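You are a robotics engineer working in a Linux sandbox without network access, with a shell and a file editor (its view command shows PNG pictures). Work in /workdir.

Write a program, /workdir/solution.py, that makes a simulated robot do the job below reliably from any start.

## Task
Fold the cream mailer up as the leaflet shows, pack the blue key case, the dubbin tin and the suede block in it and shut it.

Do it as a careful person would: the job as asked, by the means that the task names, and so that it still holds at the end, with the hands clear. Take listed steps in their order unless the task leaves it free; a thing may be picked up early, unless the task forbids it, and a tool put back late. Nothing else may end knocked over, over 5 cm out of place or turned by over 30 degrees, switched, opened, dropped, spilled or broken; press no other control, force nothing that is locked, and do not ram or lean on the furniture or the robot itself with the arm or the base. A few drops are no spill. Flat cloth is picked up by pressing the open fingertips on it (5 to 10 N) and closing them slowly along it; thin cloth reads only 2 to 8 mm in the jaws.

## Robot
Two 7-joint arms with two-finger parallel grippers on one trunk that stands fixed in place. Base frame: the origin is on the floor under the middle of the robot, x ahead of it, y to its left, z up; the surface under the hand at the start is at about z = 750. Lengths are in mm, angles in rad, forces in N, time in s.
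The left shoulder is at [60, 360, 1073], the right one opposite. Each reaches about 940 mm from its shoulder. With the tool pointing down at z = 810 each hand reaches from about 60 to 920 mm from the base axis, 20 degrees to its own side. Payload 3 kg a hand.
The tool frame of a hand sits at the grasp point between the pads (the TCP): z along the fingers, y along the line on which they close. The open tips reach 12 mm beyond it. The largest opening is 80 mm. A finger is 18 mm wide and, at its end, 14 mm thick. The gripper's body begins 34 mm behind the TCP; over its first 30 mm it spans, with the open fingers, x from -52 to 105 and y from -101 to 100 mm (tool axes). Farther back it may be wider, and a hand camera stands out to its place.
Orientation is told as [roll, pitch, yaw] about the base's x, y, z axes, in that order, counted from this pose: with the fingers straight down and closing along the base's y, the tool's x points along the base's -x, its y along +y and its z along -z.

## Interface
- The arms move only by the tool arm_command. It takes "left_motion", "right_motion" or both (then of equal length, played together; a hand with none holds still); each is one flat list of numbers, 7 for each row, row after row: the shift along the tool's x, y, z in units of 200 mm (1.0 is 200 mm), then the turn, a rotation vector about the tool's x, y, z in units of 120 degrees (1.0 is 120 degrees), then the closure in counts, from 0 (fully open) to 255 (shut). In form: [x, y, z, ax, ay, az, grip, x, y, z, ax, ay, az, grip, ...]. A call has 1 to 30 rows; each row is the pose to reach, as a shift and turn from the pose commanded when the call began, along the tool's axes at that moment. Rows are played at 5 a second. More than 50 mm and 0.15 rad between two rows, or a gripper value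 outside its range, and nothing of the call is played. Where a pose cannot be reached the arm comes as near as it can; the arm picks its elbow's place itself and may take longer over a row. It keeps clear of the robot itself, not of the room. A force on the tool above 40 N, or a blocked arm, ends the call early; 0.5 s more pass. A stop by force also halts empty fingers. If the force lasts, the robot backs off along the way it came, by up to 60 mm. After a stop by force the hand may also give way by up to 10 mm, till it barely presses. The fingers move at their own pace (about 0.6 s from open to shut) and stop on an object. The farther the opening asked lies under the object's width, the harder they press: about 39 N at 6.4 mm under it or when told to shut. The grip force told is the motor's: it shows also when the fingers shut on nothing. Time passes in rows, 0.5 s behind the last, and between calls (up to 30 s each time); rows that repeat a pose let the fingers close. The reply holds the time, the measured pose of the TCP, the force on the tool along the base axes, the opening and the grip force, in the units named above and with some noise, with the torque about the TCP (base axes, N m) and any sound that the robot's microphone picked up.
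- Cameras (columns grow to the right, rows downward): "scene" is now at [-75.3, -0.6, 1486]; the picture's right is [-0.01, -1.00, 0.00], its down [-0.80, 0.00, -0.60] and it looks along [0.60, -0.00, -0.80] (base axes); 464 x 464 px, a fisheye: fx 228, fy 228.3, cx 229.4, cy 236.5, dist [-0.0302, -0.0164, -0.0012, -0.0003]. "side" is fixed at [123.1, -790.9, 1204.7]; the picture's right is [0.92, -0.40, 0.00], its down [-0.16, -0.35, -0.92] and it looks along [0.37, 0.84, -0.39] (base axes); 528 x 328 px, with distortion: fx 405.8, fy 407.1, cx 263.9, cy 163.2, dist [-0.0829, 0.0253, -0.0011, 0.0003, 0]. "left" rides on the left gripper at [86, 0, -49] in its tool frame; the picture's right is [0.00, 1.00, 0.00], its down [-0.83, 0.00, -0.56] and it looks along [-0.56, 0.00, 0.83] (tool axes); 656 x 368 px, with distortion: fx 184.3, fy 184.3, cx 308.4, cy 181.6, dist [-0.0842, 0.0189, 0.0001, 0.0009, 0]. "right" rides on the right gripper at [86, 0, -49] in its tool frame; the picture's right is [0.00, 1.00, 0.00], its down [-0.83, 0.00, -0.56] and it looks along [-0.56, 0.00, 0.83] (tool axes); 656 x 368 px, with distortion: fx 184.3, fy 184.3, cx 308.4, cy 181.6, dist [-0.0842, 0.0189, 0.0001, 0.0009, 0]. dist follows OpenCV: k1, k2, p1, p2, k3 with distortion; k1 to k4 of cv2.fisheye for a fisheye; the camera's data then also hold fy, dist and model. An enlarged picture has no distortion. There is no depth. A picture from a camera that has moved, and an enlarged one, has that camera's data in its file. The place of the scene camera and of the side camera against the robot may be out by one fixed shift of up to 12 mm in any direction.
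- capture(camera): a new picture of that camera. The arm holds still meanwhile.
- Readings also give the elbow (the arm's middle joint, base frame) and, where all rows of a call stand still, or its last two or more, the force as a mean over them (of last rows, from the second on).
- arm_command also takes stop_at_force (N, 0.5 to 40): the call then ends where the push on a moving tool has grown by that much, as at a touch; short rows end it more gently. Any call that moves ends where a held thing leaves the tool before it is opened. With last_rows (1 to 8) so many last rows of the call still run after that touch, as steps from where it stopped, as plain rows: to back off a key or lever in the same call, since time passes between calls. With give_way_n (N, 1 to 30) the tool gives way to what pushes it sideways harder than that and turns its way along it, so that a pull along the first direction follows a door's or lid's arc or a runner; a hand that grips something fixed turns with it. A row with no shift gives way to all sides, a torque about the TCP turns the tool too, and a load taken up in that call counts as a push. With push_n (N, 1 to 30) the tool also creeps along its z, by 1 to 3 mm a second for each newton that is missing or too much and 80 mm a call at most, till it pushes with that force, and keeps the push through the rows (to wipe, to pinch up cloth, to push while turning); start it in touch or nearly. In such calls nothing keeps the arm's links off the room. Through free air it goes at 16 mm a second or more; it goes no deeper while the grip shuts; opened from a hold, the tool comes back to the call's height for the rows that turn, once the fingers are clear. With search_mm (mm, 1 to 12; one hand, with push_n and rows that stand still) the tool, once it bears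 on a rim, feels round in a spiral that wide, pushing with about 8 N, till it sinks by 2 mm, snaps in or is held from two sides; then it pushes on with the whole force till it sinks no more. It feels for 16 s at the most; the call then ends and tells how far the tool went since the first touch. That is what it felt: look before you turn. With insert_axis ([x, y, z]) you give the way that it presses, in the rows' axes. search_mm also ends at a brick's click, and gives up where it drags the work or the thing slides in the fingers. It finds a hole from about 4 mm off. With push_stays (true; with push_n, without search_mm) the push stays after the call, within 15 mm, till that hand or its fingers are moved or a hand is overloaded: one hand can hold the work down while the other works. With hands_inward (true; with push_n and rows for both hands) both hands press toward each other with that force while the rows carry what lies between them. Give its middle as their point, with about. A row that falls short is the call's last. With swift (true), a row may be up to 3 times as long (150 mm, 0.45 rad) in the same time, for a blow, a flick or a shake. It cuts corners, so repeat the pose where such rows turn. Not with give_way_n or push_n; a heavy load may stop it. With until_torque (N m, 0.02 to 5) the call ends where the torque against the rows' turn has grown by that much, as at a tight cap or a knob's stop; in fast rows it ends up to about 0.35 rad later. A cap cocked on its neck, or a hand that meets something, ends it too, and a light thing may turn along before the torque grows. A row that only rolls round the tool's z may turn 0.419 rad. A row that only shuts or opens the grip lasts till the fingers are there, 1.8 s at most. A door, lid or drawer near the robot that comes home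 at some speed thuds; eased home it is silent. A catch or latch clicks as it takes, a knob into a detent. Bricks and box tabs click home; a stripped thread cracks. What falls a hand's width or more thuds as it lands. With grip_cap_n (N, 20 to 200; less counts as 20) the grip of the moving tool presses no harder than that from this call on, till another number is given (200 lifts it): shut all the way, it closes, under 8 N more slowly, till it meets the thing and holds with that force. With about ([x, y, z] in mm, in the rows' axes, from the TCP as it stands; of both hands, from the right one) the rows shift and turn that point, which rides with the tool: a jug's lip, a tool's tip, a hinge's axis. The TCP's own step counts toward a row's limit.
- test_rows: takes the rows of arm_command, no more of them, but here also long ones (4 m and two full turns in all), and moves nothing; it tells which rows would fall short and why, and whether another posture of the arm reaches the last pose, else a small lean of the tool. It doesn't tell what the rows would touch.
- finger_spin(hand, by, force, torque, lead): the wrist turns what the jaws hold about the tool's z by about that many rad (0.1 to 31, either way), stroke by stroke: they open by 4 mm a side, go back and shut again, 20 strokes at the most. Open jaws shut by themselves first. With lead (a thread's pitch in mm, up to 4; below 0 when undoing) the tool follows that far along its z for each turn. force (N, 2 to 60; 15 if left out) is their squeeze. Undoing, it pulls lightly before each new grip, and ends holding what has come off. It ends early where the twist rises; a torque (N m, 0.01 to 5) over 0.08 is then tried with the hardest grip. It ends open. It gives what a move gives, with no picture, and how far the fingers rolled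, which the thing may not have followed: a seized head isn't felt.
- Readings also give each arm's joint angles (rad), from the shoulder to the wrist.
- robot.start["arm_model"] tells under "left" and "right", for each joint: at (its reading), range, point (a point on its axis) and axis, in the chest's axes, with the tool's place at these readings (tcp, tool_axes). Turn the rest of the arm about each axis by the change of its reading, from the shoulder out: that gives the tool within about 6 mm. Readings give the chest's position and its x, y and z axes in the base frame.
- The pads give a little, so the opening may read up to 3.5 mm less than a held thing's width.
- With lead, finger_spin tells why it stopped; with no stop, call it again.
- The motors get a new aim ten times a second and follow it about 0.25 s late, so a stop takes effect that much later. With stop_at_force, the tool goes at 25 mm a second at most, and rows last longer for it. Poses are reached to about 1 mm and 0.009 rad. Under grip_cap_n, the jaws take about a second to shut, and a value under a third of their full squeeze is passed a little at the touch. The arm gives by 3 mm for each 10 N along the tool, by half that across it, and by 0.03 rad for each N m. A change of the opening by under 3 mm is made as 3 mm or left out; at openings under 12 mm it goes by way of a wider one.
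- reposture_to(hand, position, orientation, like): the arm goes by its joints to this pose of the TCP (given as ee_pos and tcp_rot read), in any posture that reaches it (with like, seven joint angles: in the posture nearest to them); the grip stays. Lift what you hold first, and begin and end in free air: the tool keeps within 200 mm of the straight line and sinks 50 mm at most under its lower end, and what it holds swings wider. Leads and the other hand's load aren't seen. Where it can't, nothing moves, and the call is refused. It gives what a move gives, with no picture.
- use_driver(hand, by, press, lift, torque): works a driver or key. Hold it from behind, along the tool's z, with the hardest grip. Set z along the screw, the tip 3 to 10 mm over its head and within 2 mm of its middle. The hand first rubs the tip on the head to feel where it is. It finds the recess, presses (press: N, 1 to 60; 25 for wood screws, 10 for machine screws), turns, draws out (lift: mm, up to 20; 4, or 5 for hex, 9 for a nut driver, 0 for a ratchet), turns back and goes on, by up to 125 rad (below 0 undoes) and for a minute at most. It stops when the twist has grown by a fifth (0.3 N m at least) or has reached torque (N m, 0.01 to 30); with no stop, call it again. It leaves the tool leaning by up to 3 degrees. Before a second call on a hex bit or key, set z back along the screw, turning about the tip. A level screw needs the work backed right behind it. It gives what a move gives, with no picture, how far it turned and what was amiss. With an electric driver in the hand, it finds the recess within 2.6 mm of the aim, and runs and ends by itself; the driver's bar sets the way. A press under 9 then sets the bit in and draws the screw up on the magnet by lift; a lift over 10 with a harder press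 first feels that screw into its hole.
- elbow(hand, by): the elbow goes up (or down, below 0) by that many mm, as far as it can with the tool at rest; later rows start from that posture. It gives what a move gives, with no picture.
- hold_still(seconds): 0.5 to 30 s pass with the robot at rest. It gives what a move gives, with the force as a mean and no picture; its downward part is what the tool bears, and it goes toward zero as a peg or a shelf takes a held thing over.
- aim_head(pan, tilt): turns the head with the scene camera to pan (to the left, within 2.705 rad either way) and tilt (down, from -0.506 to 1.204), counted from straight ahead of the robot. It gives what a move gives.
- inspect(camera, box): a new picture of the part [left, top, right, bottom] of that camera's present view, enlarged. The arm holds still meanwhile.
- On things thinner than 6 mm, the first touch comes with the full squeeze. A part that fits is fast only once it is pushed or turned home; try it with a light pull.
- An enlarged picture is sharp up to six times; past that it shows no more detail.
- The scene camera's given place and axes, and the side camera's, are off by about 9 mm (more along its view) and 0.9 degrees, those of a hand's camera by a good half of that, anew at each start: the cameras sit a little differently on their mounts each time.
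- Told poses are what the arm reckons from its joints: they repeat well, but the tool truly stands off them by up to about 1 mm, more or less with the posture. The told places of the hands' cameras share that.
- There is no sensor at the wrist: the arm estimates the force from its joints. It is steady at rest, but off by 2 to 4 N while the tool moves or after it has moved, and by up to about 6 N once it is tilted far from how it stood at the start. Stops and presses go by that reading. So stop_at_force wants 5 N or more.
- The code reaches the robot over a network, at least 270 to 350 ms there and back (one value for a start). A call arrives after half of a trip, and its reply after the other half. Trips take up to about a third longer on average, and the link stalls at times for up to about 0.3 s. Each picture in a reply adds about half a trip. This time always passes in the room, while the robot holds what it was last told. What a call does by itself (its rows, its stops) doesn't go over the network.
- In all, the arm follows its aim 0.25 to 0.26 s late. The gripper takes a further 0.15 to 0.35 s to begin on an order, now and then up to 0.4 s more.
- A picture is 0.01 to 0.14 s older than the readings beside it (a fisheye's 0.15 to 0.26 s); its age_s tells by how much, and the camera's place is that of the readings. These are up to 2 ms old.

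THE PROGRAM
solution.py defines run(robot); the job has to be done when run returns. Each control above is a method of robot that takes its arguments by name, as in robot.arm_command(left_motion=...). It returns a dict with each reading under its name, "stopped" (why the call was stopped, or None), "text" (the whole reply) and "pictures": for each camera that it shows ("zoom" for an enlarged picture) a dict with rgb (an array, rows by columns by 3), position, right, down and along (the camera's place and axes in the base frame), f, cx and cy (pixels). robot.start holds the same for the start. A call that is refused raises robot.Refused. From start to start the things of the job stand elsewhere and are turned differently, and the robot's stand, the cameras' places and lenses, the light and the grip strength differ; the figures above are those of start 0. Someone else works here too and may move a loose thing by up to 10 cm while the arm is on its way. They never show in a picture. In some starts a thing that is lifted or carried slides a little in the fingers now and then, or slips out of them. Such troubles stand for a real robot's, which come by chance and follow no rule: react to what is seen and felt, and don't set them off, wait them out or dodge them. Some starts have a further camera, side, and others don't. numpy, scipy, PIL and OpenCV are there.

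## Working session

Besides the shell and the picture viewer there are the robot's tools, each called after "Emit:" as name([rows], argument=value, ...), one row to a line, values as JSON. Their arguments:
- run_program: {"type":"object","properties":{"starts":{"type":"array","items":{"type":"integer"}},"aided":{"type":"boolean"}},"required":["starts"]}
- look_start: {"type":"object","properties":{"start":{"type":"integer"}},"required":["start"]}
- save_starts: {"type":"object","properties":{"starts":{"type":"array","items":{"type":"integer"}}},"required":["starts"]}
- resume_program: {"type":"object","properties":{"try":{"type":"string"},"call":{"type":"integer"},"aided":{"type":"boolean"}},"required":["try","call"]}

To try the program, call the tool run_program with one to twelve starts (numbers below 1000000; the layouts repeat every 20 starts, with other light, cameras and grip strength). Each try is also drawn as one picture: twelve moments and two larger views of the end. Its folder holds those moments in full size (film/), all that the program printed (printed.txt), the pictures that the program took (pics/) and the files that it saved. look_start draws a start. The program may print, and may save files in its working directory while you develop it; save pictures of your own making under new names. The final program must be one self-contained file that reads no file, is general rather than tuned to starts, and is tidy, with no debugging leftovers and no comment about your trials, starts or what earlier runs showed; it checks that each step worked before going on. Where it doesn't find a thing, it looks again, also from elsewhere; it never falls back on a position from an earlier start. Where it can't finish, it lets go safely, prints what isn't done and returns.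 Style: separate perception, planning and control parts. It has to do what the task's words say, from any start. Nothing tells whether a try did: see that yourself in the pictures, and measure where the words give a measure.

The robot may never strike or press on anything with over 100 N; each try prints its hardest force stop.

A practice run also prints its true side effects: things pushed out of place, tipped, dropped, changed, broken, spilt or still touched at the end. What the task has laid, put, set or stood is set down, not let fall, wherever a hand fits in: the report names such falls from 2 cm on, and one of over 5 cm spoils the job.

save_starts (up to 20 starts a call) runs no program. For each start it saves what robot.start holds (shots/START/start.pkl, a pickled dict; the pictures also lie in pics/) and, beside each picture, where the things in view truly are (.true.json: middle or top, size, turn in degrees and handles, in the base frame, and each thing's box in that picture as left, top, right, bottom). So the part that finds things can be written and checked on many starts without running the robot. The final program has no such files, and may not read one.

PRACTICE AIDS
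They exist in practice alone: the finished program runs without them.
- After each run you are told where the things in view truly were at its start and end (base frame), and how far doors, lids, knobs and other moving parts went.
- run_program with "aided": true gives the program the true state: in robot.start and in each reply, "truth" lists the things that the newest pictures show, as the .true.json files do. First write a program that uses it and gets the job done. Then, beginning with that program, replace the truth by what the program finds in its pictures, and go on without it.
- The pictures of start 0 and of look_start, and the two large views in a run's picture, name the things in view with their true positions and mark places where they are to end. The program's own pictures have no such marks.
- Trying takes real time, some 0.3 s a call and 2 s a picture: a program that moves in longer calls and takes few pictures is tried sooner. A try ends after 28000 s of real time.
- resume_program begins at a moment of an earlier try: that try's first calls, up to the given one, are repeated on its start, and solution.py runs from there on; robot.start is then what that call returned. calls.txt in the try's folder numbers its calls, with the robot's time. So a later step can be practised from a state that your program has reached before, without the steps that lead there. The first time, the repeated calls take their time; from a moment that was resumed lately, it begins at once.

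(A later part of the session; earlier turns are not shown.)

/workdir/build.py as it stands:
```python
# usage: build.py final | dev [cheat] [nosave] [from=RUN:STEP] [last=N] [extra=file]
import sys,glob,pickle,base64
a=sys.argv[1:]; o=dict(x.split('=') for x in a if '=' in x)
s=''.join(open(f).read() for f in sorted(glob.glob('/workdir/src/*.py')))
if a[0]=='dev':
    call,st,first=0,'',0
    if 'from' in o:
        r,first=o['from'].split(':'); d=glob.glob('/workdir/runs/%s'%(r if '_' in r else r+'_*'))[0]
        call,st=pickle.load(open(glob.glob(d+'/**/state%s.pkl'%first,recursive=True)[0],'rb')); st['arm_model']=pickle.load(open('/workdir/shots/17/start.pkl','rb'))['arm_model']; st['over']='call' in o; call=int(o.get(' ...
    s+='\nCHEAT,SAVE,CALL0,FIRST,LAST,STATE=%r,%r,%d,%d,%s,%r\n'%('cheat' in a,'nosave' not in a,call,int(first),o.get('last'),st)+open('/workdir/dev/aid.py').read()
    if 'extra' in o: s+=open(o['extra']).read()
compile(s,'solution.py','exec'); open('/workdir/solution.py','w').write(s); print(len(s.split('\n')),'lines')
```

```bash
cd /workdir && python3 - <<'E'
from PIL import Image, ImageDraw
d='runs/068_start247/pics/'
ns=[320,341,374,412,482,502,521,540,559]
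W=Image.new('RGB',(1500,1050))
for i,n in enumerate(ns):
    im=Image.open(d+f'{n}_zoom.png').convert('RGB'); im.thumbnail((500,350)); ImageDraw.Draw(im).text((4,4),str(n),fill='yellow'); W.paste(im,((i%3)*500,(i//3)*350))
W.save('/tmp/m.png')
E
grep -n "def ramp" -A14 src/c_planning.py; grep -n "def tip_blank" -A60 src/c_planning.py; grep -n "def pinch_front" -A25 src/c_planning.py
```

```text
469:def ramp(point):
470-    """The shut fingers, slanted so that a side wall rides up on them."""
471-    return at_wall(point, 42, 0, 16, 12)
472-
473-
474-def beside_wall():
475-    return aim((250, -20, 160), tool(-90), 0)
476-
477-
478-def raise_wall():
479-    """From under the side wall, stand it up."""
480-    return ([ramp(wall_spot(57.5, *folds)) for folds in ((35, 4, 3), (45, 5, 4), (53, 6, 5))]
481-            + [at_wall(wall_spot(45, *folds), tilt, 0, 14)
482-               for folds, tilt in (((65, 6, 5), 42), ((78, 6, 5), 38), ((90, 8, 6), 32))])
483-
456:def tip_blank(held, angles):
457-    """With the front wall in the jaws, lift the far side of the blank."""
458-    return [swung(held, np.array([93.0, 0, 0]), Y, angle) for angle in angles]
459-
460-
461-def at_wall(point, tilt, width, across=0.0, up=0.0):
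462-    return aim(np.add(point, (0, -10, 0)), tool(-90, 0, -tilt), width, across, up)
463-
464-
465-def wall_spot(along, *folds):
466-    return spot('right inner', 161 + along, 0, *folds)
467-
468-
469-def ramp(point):
470-    """The shut fingers, slanted so that a side wall rides up on them."""
471-    return at_wall(point, 42, 0, 16, 12)
472-
473-
474-def beside_wall():
475-    return aim((250, -20, 160), tool(-90), 0)
476-
477-
478-def raise_wall():
479-    """From under the side wall, stand it up."""
480-    return ([ramp(wall_spot(57.5, *folds)) for folds in ((35, 4, 3), (45, 5, 4), (53, 6, 5))]
481-            + [at_wall(wall_spot(45, *folds), tilt, 0, 14)
482-               for folds, tilt in (((65, 6, 5), 42), ((78, 6, 5), 38), ((90, 8, 6), 32))])
483-
484-
485-def lower_wall():
486-    return (raise_wall()[-2:2:-1] + [at_wall(wall_spot(45, fold, 0, 0), 42, 0, 14)
487-                                     for fold in (55, 42, 35)]
488-            + [ramp((235, 0, 66)), beside_wall()])
489-
490-
491-def raise_wall_again(outer):
492-    start = np.clip(outer - 8, 25, 70)
493-    first = at_wall(wall_spot(45, start, 0, 0), 42, 0, 14)
494-    return [moved(first, 40 * X), first] + [
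495-        at_wall(wall_spot(45, *folds), tilt, 0, 14)
496-        for folds, tilt in (((45, 0, 0), 42), ((60, 0, 0), 42), ((75, 3, 2), 38), ((90, 8, 6), 32))
497-        if folds[0] > start]
498-
499-
500-def straddle_wall(outer):
501-    """Take a side wall that has sprung back half rolled between the open jaws, and stand it up."""
502-    def at(fold):
503-        return at_wall(spot('right outer', 143, 0, fold), min(44, 96 - fold), 46, -23)
504-
505-    folds = np.linspace(np.clip(outer - 7, 35, 85), 90, 6)
506-    return [drawn_back(at(folds[0]), by) for by in (80, 60, 40)] + [at(fold) for fold in folds]
507-
508-
509-def roll_wall():
510-    """Bend the top of the side wall over, then close the jaws to bring the inner wall down."""
511-    def inside(top, inner, along, tilt):
512-        point = wall_spot(along, 90, top, inner)
513-        width = (95.2 - point[0] - PAD * min(0, sin(tilt))) / cos(tilt)
514-        return at_wall(point, tilt, width, width / 2)
515-
516-    over = [at_wall(wall_spot(45, 90, top, inner), tilt, width, 14 + width / 2)
349:def pinch_front(angle, x, lean, up):
350-    """Take the standing front wall between the jaws."""
351-    def at(fold, along, width):
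352-        middle = (front_spot(x, along, fold) + 1.5 * np.array([0, sin(fold), cos(fold)]))
353-        return aim(middle, tool(0, lean), width)
354-
355-    first = at(angle, up + 12, 54)
356-    above = [drawn_back(first, by) for by in (85, 15)]
357-    return above + [first, at((angle + 90) / 2, up, 54)] + [at(90, up, 0)] * 5
358-
359-
360-def unpinch(held, width, rest=90):
361-    """Let the front wall go, giving way as it springs back so that it does not shove the blank."""
362-    give = max(0, 33 * cos(rest) - 9) * Y
363-    opened = [jaws(moved(held, -share * give), width) for share in (0.5, 0.5, 0.5, 0.5, 1.5)]
364-    return opened + [drawn_back(opened[-1], 100)]
365-
366-
367-def crease_front(angle):
368-    """Push the front wall far inward: the way in, the last steps and the way out."""
369-    def at(fold, above=0):
370-        return aim(front_spot(35, 52, fold) + above * Z, tool(0, 0, np.clip(97 - fold, 0, 33)),
371-                   30, across=15)
372-
373-    folds = [angle - 8] + list(np.linspace(angle, 130, 9))
374-    return ([at(angle - 8, 40)], [at(fold) for fold in folds],
```

View /tmp/m.png

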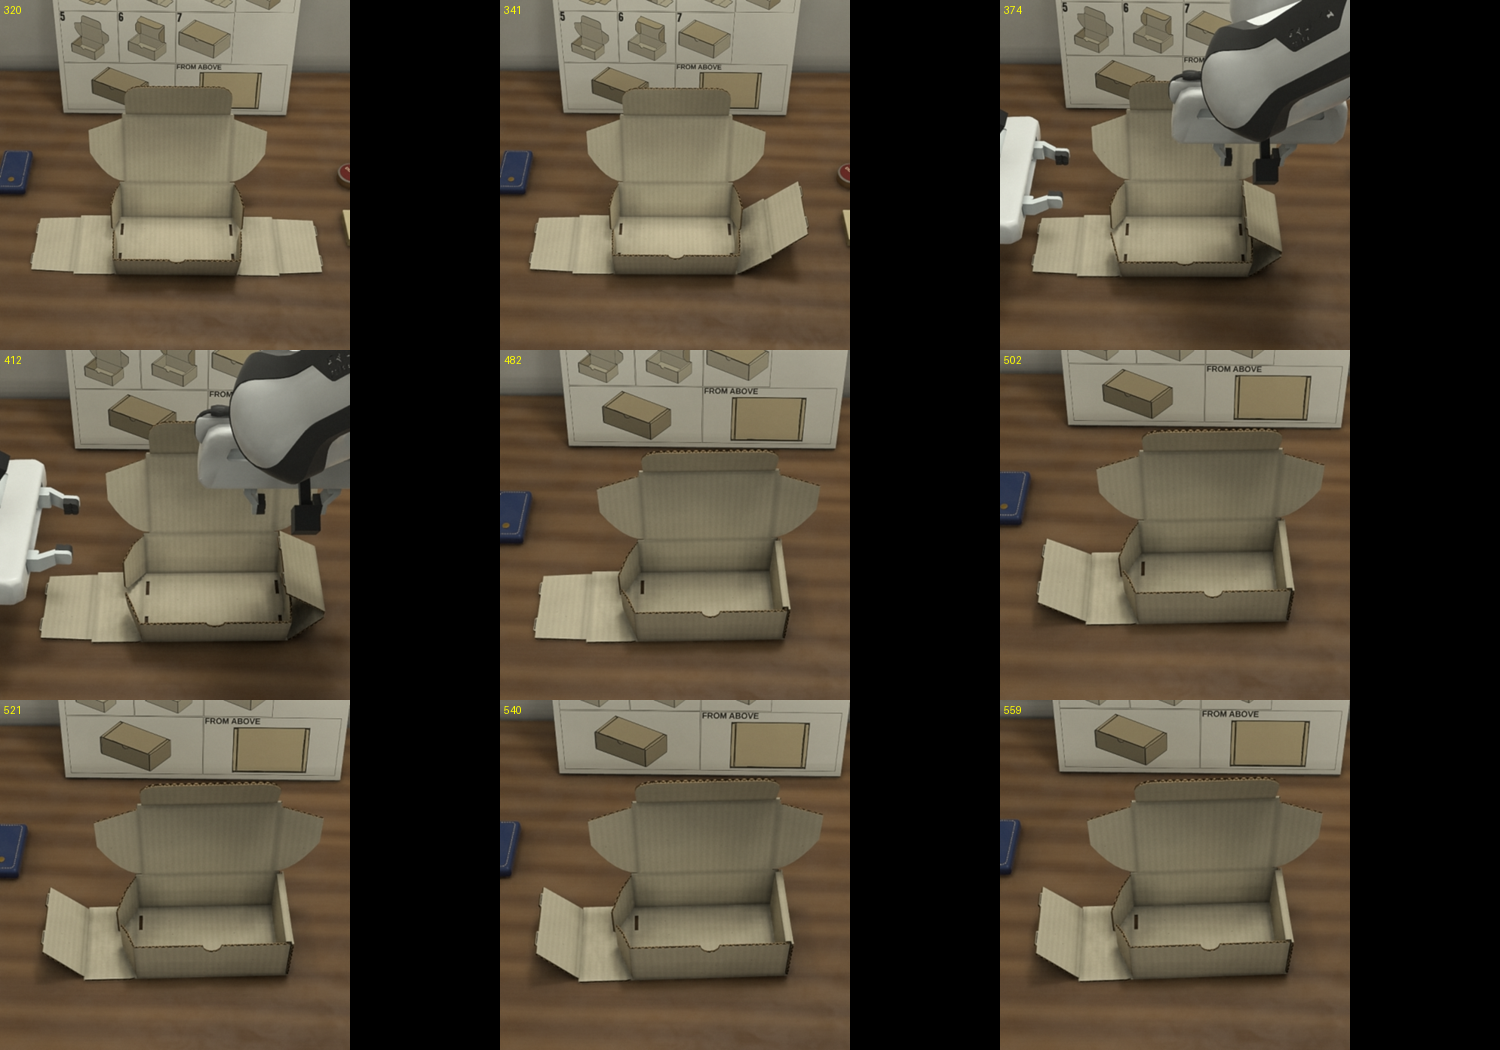

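```bash
cd /workdir && cat dev/aid.py; cat dev/lg.sh; python3 build.py dev last=6
```

```text
# ---------------------------------------------------------------- development aid
import pickle, sys, time, base64, traceback
TRUE_NAMES={'back wall':'back','front wall':'front','lid':'lid','tuck flap':'tuck'}
SHORT={'back':'B','front':'F','lid':'L','tuck':'T'}
for _s in HANDS:
    for _a,_b,_c in (('inner wall','inner','I'),('outer wall','outer','O'),('wall top','top','T'),('lid wing','wing','W'),('back ear','back ear','b'),('front ear','front ear','f')):
        TRUE_NAMES[f'{_s} {_a}']=f'{_s} {_b}'; SHORT[f'{_s} {_b}']=_s[0]+_c
LOG=open('log.txt','w'); CALLS=open('calls.pkl','wb')
def log(*a): print(*a,file=LOG,flush=True)
def fm(a,d=0): return '('+' '.join('%.*f'%(d,x) for x in a)+')'
class Spy:
    def __init__(s,robot):
        s.r=robot; s.start=robot.start; s.Refused=robot.Refused; s.n=CALL0; s.true={}; s.fresh={}; s.job=None; s.t=0; s.note(robot.start)
    def note(s,r):
        s.t=r.get('time_s',s.t)
        s.fresh={}
        for t in r.get('truth',[]) or []:
            n=t['name'].replace('cream mailer','').strip(); s.fresh[TRUE_NAMES.get(n,n)]=t
        s.true.update(s.fresh)
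    def __getattr__(s,name):
        def call(**kw):
            if name in('arm_command','reposture_to'): before=(dict(s.job.arms.told),{h:np.array(s.job.arms.posture(h)) for h in HANDS})
            r=getattr(s.r,name)(**kw); s.n+=1; s.note(r)
            if name in('arm_command','reposture_to'): pickle.dump((s.n,name,kw,{h:tuple(a) for h,a in before[0].items()},before[1],{k:v for k,v in r.items() if k not in('pictures','truth')}),CALLS); CALLS.flush()
            if name=='test_rows' and 'short' in r['text']: log('#%d test'%s.n,r['text'][:170])
            if name=='reposture_to': log('#%d %.0fs reposture'%(s.n,s.t),kw['hand'],fm(np.degrees(before[1][kw['hand']])),fm(np.degrees(kw['like'])),fm(np.degrees(r[kw['hand']+'_joint angles'])),r['stopped'] or '')
            if name=='arm_command':
                f=sys._getframe(1); tags=[]
                while f:
                    if f.f_code.co_name not in ('attempt','play','travel','call','set_out','prepare','pinch','<lambda>','until','run','_run','press','send') and f.f_globals is globals(): tags.append('%s:%d'%(f.f_code.co_name,f.f_lineno))
                    f=f.f_back
                m=s.job.mailer or Frame(0,0,0); o=''
                for h in HANDS:
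                    if h+'_motion' in kw or abs(r[h+'_contact_force'][2])>8:
                        R=Rotation.from_euler('xyz',r[h+'_tcp_rot']).as_matrix()@tool(180)
                        o+=' %s%s%s w%.1f'%(h[0].upper(),fm(m.to_local(np.array(r[h+'_ee_pos'])+12*R[:,2]),1),fm(np.array(r[h+'_contact_force'])@m.axes),r[h+'_grip_width'])+(' g%.0f'%r[h+'_finger_force'] if r[h+'_finger_force']>1.5 else '')
                        q=np.array(r[h+'_joint angles']); g=s.job.arms.models[h].ranges; mg=np.degrees(np.minimum(q-g[0],g[1]-q))
                        if mg.min()<10: o+=' j%d:%d'%(mg.argmin()+1,mg.min())
                tm=s.fresh.get('')
                if tm: o+=' | %s y%.0f t%s'%(fm(m.to_local(tm['centre'])),wrap(tm['yaw']-m.yaw),tm['tilt'])
                o+=' '+' '.join('%s=%d'%(SHORT[n],s.fresh[n]['now']) for n in SHORT if n in s.fresh and abs(s.fresh[n]['now'])>.9)
                ex=[l[:150] for l in r['text'].split('\n') if any(k in l for k in ('heard','sound','leant','out of reach'))]
                log('#%d %.0fs %s%s'%(s.n,s.t,tags[0] if tags else '',o),*ex,('!! '+r['stopped'][:90]) if r['stopped'] else '')
            return r
        return call
    def mailer(s,old):
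        m=s.true['']; PV={'back':(0,56.5),'front':(0,-56.5),'left outer':(-93.2,0),'right outer':(93.2,0)}
        ok=[n for n in PV if n in s.true and s.stamp(n)]
        A=np.array([(0,0)]+[PV[n] for n in ok],float); B=np.array([m['centre'][:2]]+[s.true[n]['pivot'][:2] for n in ok],float); a=A-A.mean(0); b=B-B.mean(0); y=m['yaw']
        if len(A)>3: y+=np.clip(wrap(np.degrees(np.arctan2((a[:,0]*b[:,1]-a[:,1]*b[:,0]).sum(),(a*b).sum()))-y),-.5,.5)*.6
        o=B.mean(0)-turn(Z,y)[:2,:2]@A.mean(0)
        return Mailer(o[0],o[1],y,{n:(float(s.true[n]['now']) if n in s.true else old.folds[n]) for n in PANELS})
    def stamp(s,n): return n in s.now
def dump(tag,**k):
    pickle.dump(k,open('%03d_%s.pkl'%(SPY.n,tag),'wb'))
def pack_views(views):
    return [(v.camera,{k:(cv2.imencode('.png',x)[1] if k=='rgb' else x) for k,x in v.picture.items()},[tuple(h) for h in v.hands]) for v in views]
_view=Eyes.view
def view(self,camera,picture):
    SPY.now=getattr(SPY,'now',set())|set(SPY.fresh); return _view(self,camera,picture)
Eyes.view=view
def plain(m): return (m.x,m.y,m.yaw,dict(m.folds))
def show_fit(tag,est,true):
    log('   %s at %s'%(tag,fm((est.x,est.y,est.yaw),1)),*(['err',fm((*true.to_local(est.origin)[:2],wrap(est.yaw-true.yaw)),1)] if true else []),' '.join('%s=%d'%(SHORT[n],est.folds[n])+('[%+d]'%(est.folds[n]-true.folds[n]) if true and n in SPY.now and abs(est.folds[n]-true.folds[n])>2.5 else '') for n in SHORT if abs(est.folds[n])>1.5 or true and abs(true.folds[n])>2.5))
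_fit,_calibrate,_locate,_look,_closeup=fit_mailer,calibrate,Job.locate,Job.look,Eyes.closeup
def look(self,*a,**k):
    SPY.now=set(); _look(self,*a,**k)
def closeup(self,*a,**k):
    SPY.view=_closeup(self,*a,**k); return SPY.view
def fit_mailer(guess,views,loose):
    true=SPY.mailer(guess) if '' in SPY.true else None
    t=time.process_time(); est=true if CHEAT else _fit(guess,views,loose)
    if SAVE: dump('look',guess=plain(guess),loose=loose,views=pack_views(views),true=true and plain(true),fresh=SPY.now,raw=SPY.true,mounts=SPY.job.eyes.mounts,est=plain(est))
    show_fit('look %.0fs s%.2f'%(time.process_time()-t,share_shown(est,views)),est,None if CHEAT else true); return est
def calibrate(blank,views):
    true=SPY.mailer(blank) if '' in SPY.true else None
    if SAVE: dump('calib',guess=plain(blank),views=pack_views(views),true=true and plain(true),raw=SPY.true,overview=pack_views([SPY.job.eyes.wholes['scene'][0]]))
    est=_calibrate(blank,views)
    show_fit('calib s%.2f'%share_shown(est,views),est,true); return est
def locate(self,name,camera='scene'):
    n=SPY.n; f=_locate(self,name,camera); t=SPY.true.get(name)
    if SAVE: dump('thing',name=name,views=pack_views([SPY.view]),raw=SPY.true,mailer=plain(self.mailer),est=(f.x,f.y,f.yaw))
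    log('   %s by %s(%d) at %s'%(name,camera,SPY.n-n,fm((f.x,f.y,f.yaw))),*(['err',fm((f.x-t['centre'][0],f.y-t['centre'][1],(f.yaw-t['yaw']+90)%180-90),1),'z',t['centre'][2]-750,'tilt',t['tilt'],'local',fm(self.mailer.to_local(t['centre'])[:2])] if t else [])); return f
Job.look,Job.locate,Eyes.closeup=look,locate,closeup
_let_go=Job.let_go
def let_go(self):
    log('TROUBLE',repr(sys.exc_info()[1])[:150]); print('trouble at',SPY.n,str(sys.exc_info()[1])[:60]); _let_go(self)
Job.let_go=let_go
def state(job):
    return dict(mailer=plain(job.mailer),locked=job.locked,bench=(job.bench.front,job.bench.right,job.bench.left,job.bench.foot),things={n:(t.x,t.y,t.yaw) for n,t in job.things.items()},
        told={h:tuple(a) for h,a in job.arms.told.items()},mounts=job.eyes.mounts,true=SPY.true,reading={k:v for k,v in job.arms.reading.items() if k not in('pictures','truth')},
        wholes={c:({k:(x.shape if k=='rgb' else x) for k,x in v.picture.items()},a and tuple(a)) for c,(v,a) in job.eyes.wholes.items()})
def run(robot):
    global SPY
    SPY=Spy(robot); SPY.now=set()
    if STATE:
        st=pickle.loads(base64.b64decode(STATE)); pics={c:{**p,'rgb':np.zeros(p['rgb'],np.uint8)} for c,(p,a) in st['wholes'].items()}
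        SPY.start={**st['reading'],'pictures':pics,'arm_model':robot.start.get('arm_model',st['arm_model'])}
    job=SPY.job=Job(SPY)
    if STATE:
        job.mailer=Mailer(*st['mailer']);job.locked=st.get("locked",set()); job.bench=Bench(*st['bench']); job.near,job.far=work_places(job.bench); job.arms.leaflet=job.bench.leaflet_points(); job.things={n:Frame(*t) for n,t in st['things'].items()}
        job.arms.told={h:Aim(*a) for h,a in st['told'].items()}; job.eyes.mounts=st['mounts']; SPY.true={**st['true'],**SPY.true}
        job.eyes.wholes={c:(View(c,pics[c]),a and Aim(*a)) for c,(p,a) in st['wholes'].items()}
        job.arms.clicks=2*len(job.locked)
        if st['over']:
            job.arms.reading=SPY.hold_still(seconds=0.5); job.arms.told={h:job.arms.at(h) for h in HANDS}
            job.start_over()
    t0=time.time()
    for i,(name,step) in list(enumerate(job.steps()))[FIRST:LAST]:
        log('== STEP %d %s (call %d)'%(i,name,SPY.n))
        if i: pickle.dump((SPY.n,state(job)),open('state%d.pkl'%i,'wb'))
        try:
            if e:=attempt(job,step): log('FAILED',repr(e)); print('FAILED step',i,str(e)[:100],'call',SPY.n); return
        except Exception:
            log(traceback.format_exc()); print(traceback.format_exc()[-600:]); return
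        if i==0: log('   bench',fm((job.bench.front,job.bench.right,job.bench.left,*job.bench.foot.ravel())),'near',fm((job.near.x,job.near.y)),'far %.0f'%job.far.x)
    pickle.dump((SPY.n,state(job)),open('state%d.pkl'%(i+1),'wb'))
    print('OK %.0f s, real %.0f s'%(SPY.t,time.time()-t0))
#!/bin/bash
# lg.sh RUN [STEP] : short log
f=$(find /workdir/runs/$1 -name log.txt); n=1; [ -n "$2" ] && n=$(grep -n "STEP $2" $f | head -1 | cut -d: -f1)
sed -n "$n,\$p" $f | sed -E "s/ (${3:-lb|lf|rb|rf|rI|rO|rT|lI|lO|lT})=[0-9]+(\[[-+0-9]+\])?//g" | grep -v -E "reposture|stand_by|test" | cut -c1-190
2485 lines
```

Emit:
run_program(starts=[247], aided=true)

```text
start 247: the program ran to its end; ended at 670 s after 323 calls; force stops 1, the hardest at 42 N; side effects: none; picture: runs/069_start247/film.png
truly, at the start (base frame, mm): cream mailer middle [464.0, -6.0, 751.0], turned -105.0 degrees; blue key case middle [643.0, 181.0, 758.0], turned 70.0 degrees; cream mailer inside top [468.0, -7.0, 753.0], turned -105.0 degrees; dubbin tin middle [640.0, -297.0, 758.0], turned -144.0 degrees; suede block middle [524.0, -262.0, 758.0], turned -22.0 degrees; cream mailer right inner wall middle [415.0, -191.0, 751.0], turned to 0.0 degrees (shut 90.0, open 0.0); cream mailer right back ear middle [517.0, -140.0, 751.0], turned to 0.0 degrees (shut 90.0, open 0.0); cream mailer right wall top middle [424.0, -159.0, 751.0], turned to 0.0 degrees (shut 90.0, open 0.0); cream mailer right lid wing middle [605.0, -152.0, 751.0], turned to 0.0 degrees (shut 90.0, open 0.0); cream mailer right outer wall middle [432.0, -126.0, 751.0], turned to -0.0 degrees (shut 90.0, open 0.0); cream mailer left wall top middle [505.0, 146.0, 751.0], turned to 0.0 degrees (shut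 90.0, open 0.0); cream mailer left inner wall middle [514.0, 178.0, 751.0], turned to 0.0 degrees (shut 90.0, open 0.0); cream mailer left outer wall middle [497.0, 113.0, 751.0], turned to -0.0 degrees (shut 90.0, open 0.0); cream mailer left front ear middle [411.0, 127.0, 751.0], turned to -0.0 degrees (shut 90.0, open 0.0); cream mailer left back ear middle [577.0, 82.0, 751.0], turned to 0.0 degrees (shut 90.0, open 0.0); cream mailer right front ear middle [352.0, -95.0, 751.0], turned to -0.0 degrees (shut 90.0, open 0.0)
truly, at the end (base frame, mm): cream mailer middle [495.0, 4.0, 751.0], turned -89.0 degrees; blue key case middle [645.0, 277.0, 758.0], turned 180.0 degrees; cream mailer inside top [499.0, 4.0, 753.0], turned -89.0 degrees; dubbin tin middle [640.0, -297.0, 758.0], turned -144.0 degrees; suede block middle [527.0, -281.0, 758.0], turned 0.0 degrees; cream mailer right lid wing middle [558.0, -100.0, 868.0], turned to 0.1 degrees (shut 90.0, open 0.0); cream mailer left lid wing middle [556.0, 109.0, 868.0], turned to 0.2 degrees (shut 90.0, open 0.0); cream mailer tuck flap middle [547.0, 5.0, 946.0], turned to 30.7 degrees (shut 90.0, open 0.0); cream mailer right wall top middle [496.0, -86.0, 813.0], turned to 88.2 degrees (shut 90.0, open 0.0); cream mailer left inner wall middle [493.0, 195.0, 752.0], turned to 0.1 degrees (shut 90.0, open 0.0); cream mailer lid middle [557.0, 5.0, 867.0], turned to -0.4 degrees (shut 90.0, open 0.0); cream mailer right outer wall middle [496.0, -89.0, 782.0], turned to 89.5 degrees (shut 90.0, open 0.0); cream mailer right front ear middle [463.0, -86.0, 782.0], turned to 89.5 degrees (shut 90.0, open 0.0); cream mailer left back ear middle [528.0, 102.0, 782.0], turned to 72.4 degrees (shut 90.0,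 open 0.0); cream mailer right inner wall middle [496.0, -82.0, 783.0], turned to 91.1 degrees (shut 90.0, open 0.0); cream mailer left front ear middle [461.0, 96.0, 782.0], turned to 84.8 degrees (shut 90.0, open 0.0)
truly, parts that move: cream mailer right inner wall turns from 90 (shut) to 0 (open) degrees: 0 at the start, 0 to 113.2 on the way, 91.1 at the end; cream mailer right back ear turns from 90 (shut) to 0 (open) degrees: 0 at the start, -18 to 150.1 on the way, 89.4 at the end; cream mailer right wall top turns from 90 (shut) to 0 (open) degrees: 0 at the start, -0.1 to 88.7 on the way, 88.2 at the end; cream mailer right lid wing turns from 90 (shut) to 0 (open) degrees: 0 at the start, 0 to 0.1 on the way, 0.1 at the end; cream mailer right outer wall turns from 90 (shut) to 0 (open) degrees: -0 at the start, -0 to 90.5 on the way, 89.5 at the end; cream mailer left wall top turns from 90 (shut) to 0 (open) degrees: 0 at the start, -0.2 to 0.1 on the way, 0 at the end; cream mailer left inner wall turns from 90 (shut) to 0 (open) degrees: 0 at the start, 0 to 0.2 on the way, 0.1 at the end; cream mailer left outer wall turns from 90 (shut) to 0 (open) degrees: -0 at the start, -0 to 11.7 on the way, 0.4 at the end
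OK 669 s, real 1312 s
```

```bash
cd /workdir; f=runs/069_start247/log.txt; n=$(grep -n "STEP 5" $f | cut -d: -f1); sed -n "$((n-4)),\$p" $f | cut -c1-210; grep -n '!!' $f | cut -c1-250
```

```text
#245 504s stand_by:1612 L(-295.1 -9.5 389.1)(3 -0 1) w80.0 R(203.9 2.5 4.9)(1 -1 16) w69.8 | (-0 2 2) y-0 t0 B=66 F=75 T=30 lf=86 rb=78 rf=86 
   look 3s s0.65 at (493.7 1.2 -89.9) err (0.6 -0.6 0.2) B=67 F=74 T=27[-3] lb=78 lf=88 rb=77 rf=87
#249 511s leave_flat:2044 R(203.2 -0.1 119.1)(0 1 -2) w70.1 | (-1 0 1) y-0 t0 B=66 F=75 T=30 lf=86 rb=78 rf=86 
#250 514s stand_by:1612 R(296.6 -13.5 388.7)(1 0 -0) w80.0 | (-1 0 1) y-0 t0 T=30 lb=78 lf=86 rb=78 rf=86 
== STEP 5 roll the right wall over (call 250)
   look 2s s0.63 at (493.8 1.2 -89.8) err (0.8 -0.2 0.2) B=67 F=74 T=27[-3] lb=78 lf=88 rb=77 rf=87
#255 522s reposture left (-47 -34 40 131 36 82 -111) (28 -27 -22 134 5 70 -84) (27 -27 -21 134 6 70 -85) 
#257 525s hold_front:2120 L(-102.4 -69.1 120.9)(-0 0 2) w54.1 | (-1 0 1) y-0 t0 B=66 F=75 T=30 lb=78 lf=86 rf=86 
#258 528s hold_front:2121 L(-59.8 -56.1 38.2)(0 -1 2) w2.9 g30 | (-2 1 2) y-0 t0 B=67 F=90 lb=78 lf=86 rb=78 rf=86 
#259 531s reposture right (-1 -25 3 133 17 72 -94) (21 -26 -16 134 8 70 -87) (20 -26 -16 133 9 70 -87) 
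#261 534s raise_flat_wall:2131 R(239.1 -9.4 90.4)(3 1 -0) w0.0 g23 | (-2 1 2) y-0 t0 B=68 F=89 lb=78 lf=86 rf=86 
#262 536s raise_flat_wall:2132 L(-69.6 -56.2 44.6)(1 -3 3) w2.9 g30 R(239.4 -10.7 45.6)(3 2 -0) w0.0 g23 | (-5 1 20) y-0 t12 B=69 F=89 lO=11 lb=78 lf=86 rf=86 
#263 537s raise_flat_wall:2134 R(215.8 -10.3 43.9)(4 2 -1) w0.0 g24 | (-5 1 20) y-0 t12 B=69 F=89 lO=11 lb=78 lf=86 rf=86 
#264 539s raise_flat_wall:2135 L(-60.6 -56.0 38.2)(-1 -1 2) w2.9 g31 R(205.2 -10.4 44.1)(5 2 -1) w0.0 g24 | (-3 1 2) y1 t0 B=69 F=89 lb=78 lf=86 rI=8 rO=19 rT=9 rb=78 rf=86 
#265 541s raise_flat_wall:2137 R(94.4 -10.6 105.8)(3 1 0) w0.0 g23 | (-3 1 2) y-0 t0 F=89 lb=78 lf=86 rI=6 rO=89 rT=7 rb=89 rf=89 
#266 545s lift:2191 R(250.1 -20.6 159.3)(1 0 1) w0.0 g23 | (-3 1 2) y-0 t0 B=69 F=89 lb=78 lf=86 rI=1 rT=1 rf=86 
#267 548s leave_front:2124 L(-110.5 -56.6 124.1)(3 -0 1) w55.7 | (-3 1 1) y-0 t0 B=69 F=82 lb=78 lf=86 rI=1 rT=1 
#268 551s stand_by:1612 L(-297.5 -13.5 388.3)(3 -0 2) w79.7 | (-3 1 1) y-0 t0 B=69 F=82 T=30 rI=1 rO=41 rT=1 rb=78 rf=86 
#269 554s stand_by:1612 R(297.7 -15.0 388.5)(1 2 -0) w79.7 | (-3 1 1) y-0 t0 T=30 lb=78 lf=86 rI=1 rO=41 rT=1 rb=78 
   look 4s s0.61 at (494.3 4.0 -89.4) err (0.1 -1.2 0.6) B=69 F=82 T=27[-3] lb=78 lf=88 rI=2 rO=40 rT=2 rb=77 rf=87
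#274 test left hand would fall short: row 14, 15, 16, 17, 18, 19, 20, 21, 22, 23, 24 (row 14: joint 5, 6 at its end (1 is at the shoulder); short by 2.0 mm and 0.297 rad; another p
#275 564s reposture left (29 -27 -23 134 5 70 -84) (57 -38 -45 133 -12 71 -69) (55 -37 -44 134 -11 70 -70) 
#276 test left hand would fall short: row 14, 15, 16, 17, 18, 19, 20, 21, 22, 23, 24 (row 14: joint 5, 6 at its end (1 is at the shoulder); short by 2.0 mm and 0.297 rad; another p
#277 568s reposture left (55 -37 -44 134 -11 70 -70) (-5 -25 5 133 18 72 -95) (-3 -25 4 133 18 72 -95) 
#278 test left hand would fall short: row 14, 15, 16, 17, 18, 19, 20, 21, 22, 23, 24 (row 14: joint 5, 6 at its end (1 is at the shoulder); short by 2.0 mm and 0.297 rad; another p
#279 570s reposture left (-3 -25 4 133 18 72 -95) (-37 -30 32 132 31 78 -106) (-33 -29 29 132 29 77 -105) 
#280 test left hand would fall short: row 14, 15, 16, 17, 18, 19, 20, 21, 22, 23, 24 (row 14: joint 5, 7 at its end (1 is at the shoulder); short by 11.0 mm and 1.606 rad; another 
#281 573s reposture left (-33 -29 29 132 29 77 -105) (29 -27 -23 134 5 70 -84) (28 -27 -22 134 5 70 -84) 
#282 test left hand would fall short: row 14, 15, 16, 17, 18, 19, 20, 21, 22, 23, 24 (row 14: joint 5, 6 at its end (1 is at the shoulder); short by 2.0 mm and 0.279 rad; another p
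#283 576s roll:2203 L(-199.8 -40.2 199.5)(1 -0 0) w79.7 | (-0 1 1) y-1 t0 B=69 F=82 T=30 lb=78 lf=86 rf=86 
#284 582s roll:2204 L(-88.1 -0.1 76.5)(0 -1 2) w79.7 | (-0 1 1) y-1 t0 B=69 F=82 T=30 lb=78 lf=86 rf=86 
#285 584s roll:2206 L(-87.4 0.4 67.6)(1 -1 8) w39.4 | (-0 1 1) y0 t0 B=81 F=84 T=30 lb=78 lf=87 rf=86 
#286 586s roll:2207 L(-87.4 0.6 67.4)(0 -1 10) w39.0 | (-0 1 1) y0 t0 B=80 F=84 T=30 lb=78 lf=87 rf=86 
#287 587s roll:2207 L(-87.4 0.6 67.2)(0 -1 12) w39.0 | (-0 1 1) y0 t0 B=81 F=84 T=30 lb=78 lf=87 rf=86 
#288 589s reposture right (44 -31 -35 134 -3 70 -77) (21 -26 -16 134 8 70 -87) (21 -26 -16 134 8 70 -87) 
#290 593s roll_and_lock:2175 L(-87.1 0.6 67.1)(0 -1 12) w39.0 R(249.9 -20.2 159.8)(1 -0 1) w0.0 g23 | (-0 1 1) y0 t0 B=81 F=84 lb=79 lf=87 rI=1 rT=1 
#291 598s roll_and_lock:2176 L(-86.5 0.4 67.2)(1 -1 13) w39.0 R(81.4 -9.7 63.9)(4 -0 4) w51.8 | (-0 1 1) y0 t0 lb=81 lf=90 rI=25 rO=90 rT=59 rb=90 rf=91 
#292 603s roll_and_lock:2177 L(-86.6 0.8 67.2)(2 -1 12) w39.0 R(88.2 -10.2 27.2)(-4 0 0) w9.0 g14 | (-2 1 2) y0 t0 F=85 lb=81 lf=91 rI=113 rO=90 rT=66 rb=89 rf=89 
#293 606s lock:2149 L(-86.9 0.7 67.2)(2 -1 12) w39.0 R(89.2 -9.4 20.3)(-1 -4 13) w15.4 | (-2 1 1) y0 t0 F=85 lb=80 lf=90 rI=110 rO=89 rT=66 rb=89 rf=89 
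#294 608s lock:2150 L(-87.1 0.6 67.3)(1 -1 13) w39.0 R(88.7 -9.3 20.2)(-1 -4 13) w9.0 g20 | (-1 1 1) y0 t0 F=85 lb=80 lf=90 rI=111 rO=90 rT=68 rb=89 rf=89 
#295 610s lock:2155 L(-87.2 0.6 67.3)(1 -1 13) w39.0 R(88.7 -9.2 20.2)(-1 -3 9) w9.0 g20 | (-1 1 1) y0 t0 F=85 lb=80 lf=89 rI=111 rO=90 rT=68 rb=89 rf=89 
#296 612s lock:2156 L(-87.2 0.7 67.3)(1 -1 13) w39.0 R(88.3 -9.4 20.3)(-1 0 2) w15.4 | (-1 1 1) y0 t0 F=85 lb=79 lf=89 rI=108 rO=89 rT=67 rb=89 rf=89 
#297 614s lock:2158 L(-87.2 0.7 67.4)(1 -0 12) w39.0 R(88.4 -9.3 20.0)(1 -8 34) w15.0 | (-1 1 1) y0 t0 F=85 lb=79 lf=89 rI=105 rO=89 rT=70 rb=89 rf=89 
#298 617s lock:2149 L(-87.1 0.6 67.4)(2 -0 12) w39.0 R(90.5 -10.0 19.9)(2 -9 24) w15.0 | (-1 -0 1) y-1 t0 F=85 lb=78 lf=89 rI=108 rO=89 rT=69 rb=89 rf=89 
#299 619s lock:2150 L(-87.2 0.6 67.3)(1 -0 12) w39.0 R(89.1 -9.8 19.9)(1 -8 24) w9.0 g20 | (-1 1 1) y0 t0 F=85 lb=78 lf=88 rI=109 rO=90 rT=70 rb=89 rf=89 
#300 621s lock:2155 L(-87.3 0.6 67.3)(1 -1 13) w39.0 R(89.1 -9.7 19.8)(-2 -2 12) w9.0 g21 | (-1 1 1) y0 t0 F=85 lb=78 lf=88 rI=108 rO=90 rT=71 rb=89 rf=89 
#301 623s lock:2156 L(-87.2 0.8 67.3)(1 -1 13) w39.0 R(89.0 -9.8 20.3)(-1 1 2) w15.4 | (-1 1 1) y0 t0 F=85 lb=78 lf=88 rI=106 rO=89 rT=68 rb=89 rf=89 
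#302 625s lock:2158 R(89.1 -8.5 20.3)(1 -1 4) w15.7 g3 | (2 2 1) y0 t0 F=85 lb=74 lf=85 rI=102 rO=89 rT=69 rb=89 rf=89 !! stopped in row 6 (right hand): the force on the tool passed its limit at 42 N (the readi
#303 627s press_again:1570 L(-87.1 1.2 66.8)(1 2 18) w38.7 | (1 1 1) y0 t0 F=86 lb=74 lf=86 rI=104 rO=90 rT=69 rb=90 rf=90 
#304 628s lock:2158 L(-87.1 1.1 66.9)(1 2 17) w38.7 R(88.7 -8.6 20.0)(5 -3 30) w15.0 | (1 1 1) y0 t0 F=86 lb=74 lf=86 rI=103 rO=90 rT=70 rb=90 rf=90 
#305 630s lock:2149 L(-86.9 1.0 66.8)(1 2 18) w38.7 R(88.5 -10.0 19.8)(1 -5 10) w15.0 | (1 1 1) y0 t0 F=86 lb=74 lf=86 rI=100 rO=89 rT=72 rb=89 rf=89 
#306 633s lock:2150 L(-86.6 1.4 67.2)(2 3 20) w39.0 R(90.4 -9.4 20.0)(4 -3 10) w9.0 g21 | (-0 1 1) y0 t0 F=86 lb=75 lf=87 rI=109 rO=90 rT=70 rb=89 rf=89 
#307 635s lock:2155 L(-86.6 1.4 67.1)(2 2 20) w38.7 R(90.2 -9.4 19.9)(5 -3 12) w9.3 g20 | (-0 1 1) y0 t0 F=86 lb=75 lf=87 rI=109 rO=90 rT=70 rb=89 rf=89 
#308 637s lock:2156 L(-86.7 1.4 67.1)(2 2 20) w38.7 R(90.1 -9.5 20.3)(0 -1 1) w15.4 | (-0 1 1) y0 t0 F=87 lb=75 lf=87 rI=107 rO=89 rT=68 rb=89 rf=89 
#309 639s lock:2158 L(-86.8 1.2 67.2)(2 3 19) w38.7 R(88.8 -9.3 19.7)(10 -7 36) w15.4 | (-0 1 1) y0 t0 F=87 lb=75 lf=87 rI=105 rO=90 rT=70 rb=90 rf=91 
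#310 641s lock:2149 L(-86.8 1.3 67.1)(2 2 19) w38.7 R(88.2 -10.3 19.7)(4 -7 20) w15.4 | (-0 1 1) y0 t0 F=87 lb=74 lf=87 rI=101 rO=89 rT=72 rb=89 rf=89 
#311 643s lock:2150 L(-86.8 1.2 67.1)(1 2 19) w38.7 R(88.6 -10.1 19.7)(4 -5 22) w13.4 g30 | (-0 1 1) y0 t0 F=87 lb=74 lf=87 rI=103 rO=89 rT=71 rb=89 rf=89 
#312 646s lock:2152 L(-86.9 1.1 67.1)(2 3 18) w38.7 R(90.0 -10.6 19.9)(8 -8 23) w9.3 g21 | (-0 1 1) y0 t0 F=87 lb=74 lf=87 rI=109 rO=90 rT=70 rb=89 rf=89 
#313 648s lock:2155 L(-86.9 1.2 67.0)(2 2 18) w38.7 R(90.0 -10.4 19.1)(7 -6 19) w9.3 g21 | (-0 1 1) y0 t0 F=87 lb=74 lf=87 rI=101 rO=90 rT=78 rb=89 rf=89 
#314 651s lock:2156 L(-86.9 1.2 67.0)(2 2 18) w38.7 R(90.0 -9.9 19.3)(1 1 3) w15.4 | (-0 1 1) y0 t0 F=87 lb=74 lf=87 rI=100 rO=89 rT=78 rb=89 rf=89 
#315 653s lock:2158 L(-87.0 1.0 66.9)(2 2 17) w38.1 R(88.0 -9.6 17.7)(8 -8 36) w15.4 | (-0 1 1) y0 t0 F=87 lb=74 lf=87 rI=91 rO=90 rT=88 rb=90 rf=90 heard: click, click 
#316 656s roll_and_lock:2179 L(-87.3 0.9 66.6)(1 1 17) w38.1 R(99.5 -20.4 103.7)(-1 1 -1) w50.2 | (-0 1 1) y0 t0 lb=74 lf=85 rI=91 rO=89 rT=88 rb=89 rf=89 
#317 659s stand_by:1612 L(-87.3 1.0 66.7)(1 -0 17) w38.1 R(299.8 -16.1 382.4)(2 1 -0) w80.0 | (-0 1 1) y0 t0 B=84 F=87 T=30 lb=74 lf=85 rI=91 
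#318 664s roll:2209 L(-200.2 -40.2 199.0)(1 1 -1) w79.7 | (-0 1 1) y0 t0 B=87 F=87 T=30 lb=72 lf=84 rT=88 
#319 667s stand_by:1612 L(-292.5 -11.9 387.9)(3 0 -2) w79.7 | (-0 1 1) y0 t0 T=30 lb=72 lf=84 rI=91 rO=89 rT=88 rf=89 
   look 7s s0.56 at (494.8 4.0 -89.2) err (0.1 0.1 -0.2) B=87 F=86 T=27[-3] lb=78[+6] lf=88[+3] rI=85[-5] rO=89 rT=91[+3] rb=90 rf=91
226:#302 625s lock:2158 R(89.1 -8.5 20.3)(1 -1 4) w15.7 g3 | (2 2 1) y0 t0 F=85 lb=74 lf=85 rI=102 rO=89 rT=69 rb=89 rf=89 !! stopped in row 6 (right hand): the force on the tool passed its limit at 42 N (the reading
```

```bash
cd /workdir && sed -n 400,456p src/c_planning.py; sed -n 516,565p src/c_planning.py; cat runs/068_start247/pics/374_zoom.json | head -c 600
```

```text
        return aim(place, tool(0, 0, tilt), width, across=-width / 2, up=up)

    def shut(along, back, lid, tilt):
        return aim(point(along, back, lid), tool(0, 0, tilt), 0, across=12)

    edge = point(224.8, 0, 0, tuck)[1]
    hook = [rear((x, edge + 7, z), 58, -2) for z in (60, 6, 6, 3, 1.2)]
    hook += [rear((x, edge - 3, 1.2), 58, -2)] * 3 + [rear((x, edge - 9, 3), 58)]
    swing = [rear(point(209, back, min(10, back + 4), tuck + 6), 44 if back > 4 else 58, 0, 17.5)
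             for back in (0, 3, 6, 10, 15, 22, 30, 38, 45, 52, 60, 68, 75)]
    swing += [rear(point(along, back, lid, tuck + lid / 2), width, tilt)
              for along, back, lid, tilt, width in BEHIND_LID]
    push = [shut(150, 118, 5, -46), shut(120, 120, 4, -42), shut(85, 124, 3, -38),
            shut(54, 130, 0, -28)]
    steps = [shut(53, back, 0, -20) for back in (138, 144, 150, 155)]
    away = [shut(53, 135, 0, -25), shut(55, 115, 0, -40), shut(60, 95, 0, -52),
            aim((x, 142, 102), tool(0, 0, -40), 0), aim((210, 150, 200), tool(0), 0)]
    return hook + swing, push, steps, away


# Fold of a back ear, and with it the hand's azimuth, lean and tilt and the height of the touch.
BACK_EAR_TURN = np.array([
    (-5, 18, -28, 2, 29), (25, 0, -29, 0, 29), (55, -17, -30, -2, 29),
    (85, -35, -26, -6, 32), (100, -48, -20, -8, 35), (115, -60, -15, -7, 36),
    (130, -70, -12, -5, 36), (145, -82, -11, -3, 36), (160, -90, -12, -6, 35)])


def fold_back_ear(back):
    """Sweep the ear round with one finger of the open hand: the way in, the sweep, the way out."""
    def at(fold, offset=(0, 0, 0), wall=78):
        azimuth, lean, tilt, up = (np.interp(fold, BACK_EAR_TURN[:, 0], column)
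                                   for column in BACK_EAR_TURN.T[1:])
        return aim(spot('right back ear', 130, 56.5 + up, wall, fold) + offset,
                   tool(azimuth, lean, tilt), 76, across=-38, up=3, camera_side=-8)

    return ([at(-5, offset, min(back, 78)) for offset in ((55, 8, 90), (35, 8, 4), (0, 7, 0))],
            [at(fold) for fold in (*range(-5, 131, 15), 140, 148, 155, 155, 155)],
            [at(140), at(125), at(110), at(100, (0, -5, 10)), at(100, (0, -10, 50)),
             aim((150, -50, 130), tool(-60), 76)])


def fold_front_ear():
    """Sweep the ear round with the shut fingers: the way in, the sweep, the way out."""
    def at(fold, offset=(0, 0, 0)):
        axes = tool(-90, np.interp(fold, (0, 45, 100), (-22, -18, 0)),
                    np.interp(fold, (0, 45, 100, 140), (0, -25, -26, -14)))
        touch = spot('right front ear', 130, -56.5 - np.interp(fold, (0, 90), (24, 28)), 76, fold)
        return aim(touch + offset, axes, 0, across=14 * np.clip(4 * sin(fold), -1, 1), up=4,
                   camera_side=-9 * np.clip(4 * cos(fold), -1, 1))

    return ([at(0, (0, -25, 80)), at(0, (0, -14, 0))],
            [at(fold) for fold in (0, 15, 30, 45, 60, 75, 90, 105, 120, 135, 150, 160, 160, 160)],
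            [at(140), at(120), at(100), at(85), at(80, (6, 0, 50)),
             aim((200, -40, 140), tool(-80), 0)])


def tip_blank(held, angles):
    over = [at_wall(wall_spot(45, 90, top, inner), tilt, width, 14 + width / 2)
            for top, inner, tilt, width in ((15, 8, 28, 16), (22, 10, 25, 32), (30, 10, 22, 48),
                                            (45, 10, 20, 52), (60, 10, 17, 52), (72, 10, 14, 52))]
    down = [inside(*step) for step in ((88, 12, 37, 8), (94, 22, 39, 2), (96, 34, 40, -4),
                                       (96, 46, 40, -8), (96, 56, 40, -8), (96, 62, 40, -8))
            for _ in range(2)]
    sweep = [jaws(at_wall((94.7, 0, 45.5), tilt, width, -width / 2, PAD), told)
             for width, tilt, told in ((23, -8, 18), (21, -6, 15), (19, -4, 12), (17, -2, 12),
                                       (15, 0, 7), (13, 1, 7), (11, 1, 3), *[(9.4, 0, 3)] * 3)]
    return over, down, sweep


def astride_wall(z, width):
    """Over the rolled wall, whose top meets the palm when the tips are about 18 mm up."""
    return at_wall((89.8, 0, z), 0, width)


def clear_wall():
    return [astride_wall(20, 50)] * 3 + [astride_wall(30, 50), at_wall((100, -10, 110), 0, 50)]


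def to_level():
    """Turn the hand from pointing down to pointing at the mailer's side."""
    return [aim((200, -40, 200), tool(-90), 80), aim((190, 0, 150), tool(180, 86), 80)]


def square_walls():
    """Press on the ears' upper corners and draw them together, which stands both walls upright."""
    def at(x, z, width):
        return aim((x, 0, z), tool(180, 87), width, camera_side=-9)

    return ([at(140, 85, 80), at(100, 72, 80), at(88, 67, 80)],
            [at(88, z, width) for z, width in ((64, 80), (62, 80), (61, 72), (60, 64), (59, 56),
                                               (58, 48), (57, 40), (56.5, 40), (56.5, 40))])


def leave_walls():
    return [aim((x, 0, z), tool(180, 87), width, camera_side=-9)
            for x, z, width in ((88, 66, 40), (100, 74, 60), (150, 90, 80))] + to_level()[::-1]


# Where each thing goes along the mailer, and the hand's tilt that keeps its palm off the walls.
BERTHS = {'blue key case': (-42, -12), 'dubbin tin': (41, 12), 'suede block': (0, 0)}


def gateway(side, height=95):
    """A point on the way between the box and a thing that passes in front of the lid's wings."""
    return aim((side * CLEAR_OF_BOX, -30, height), tool(-90), 0)


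{"position": [-75.4, -0.1, 1485.9], "right": [-0.0008, -1.0, 0.0], "down": [-0.8021, 0.0006, -0.5972], "along": [0.5972, -0.0005, -0.8021], "f": 813.7, "cx": 229.3, "cy": 335.7, "age_s": 0.198}
```

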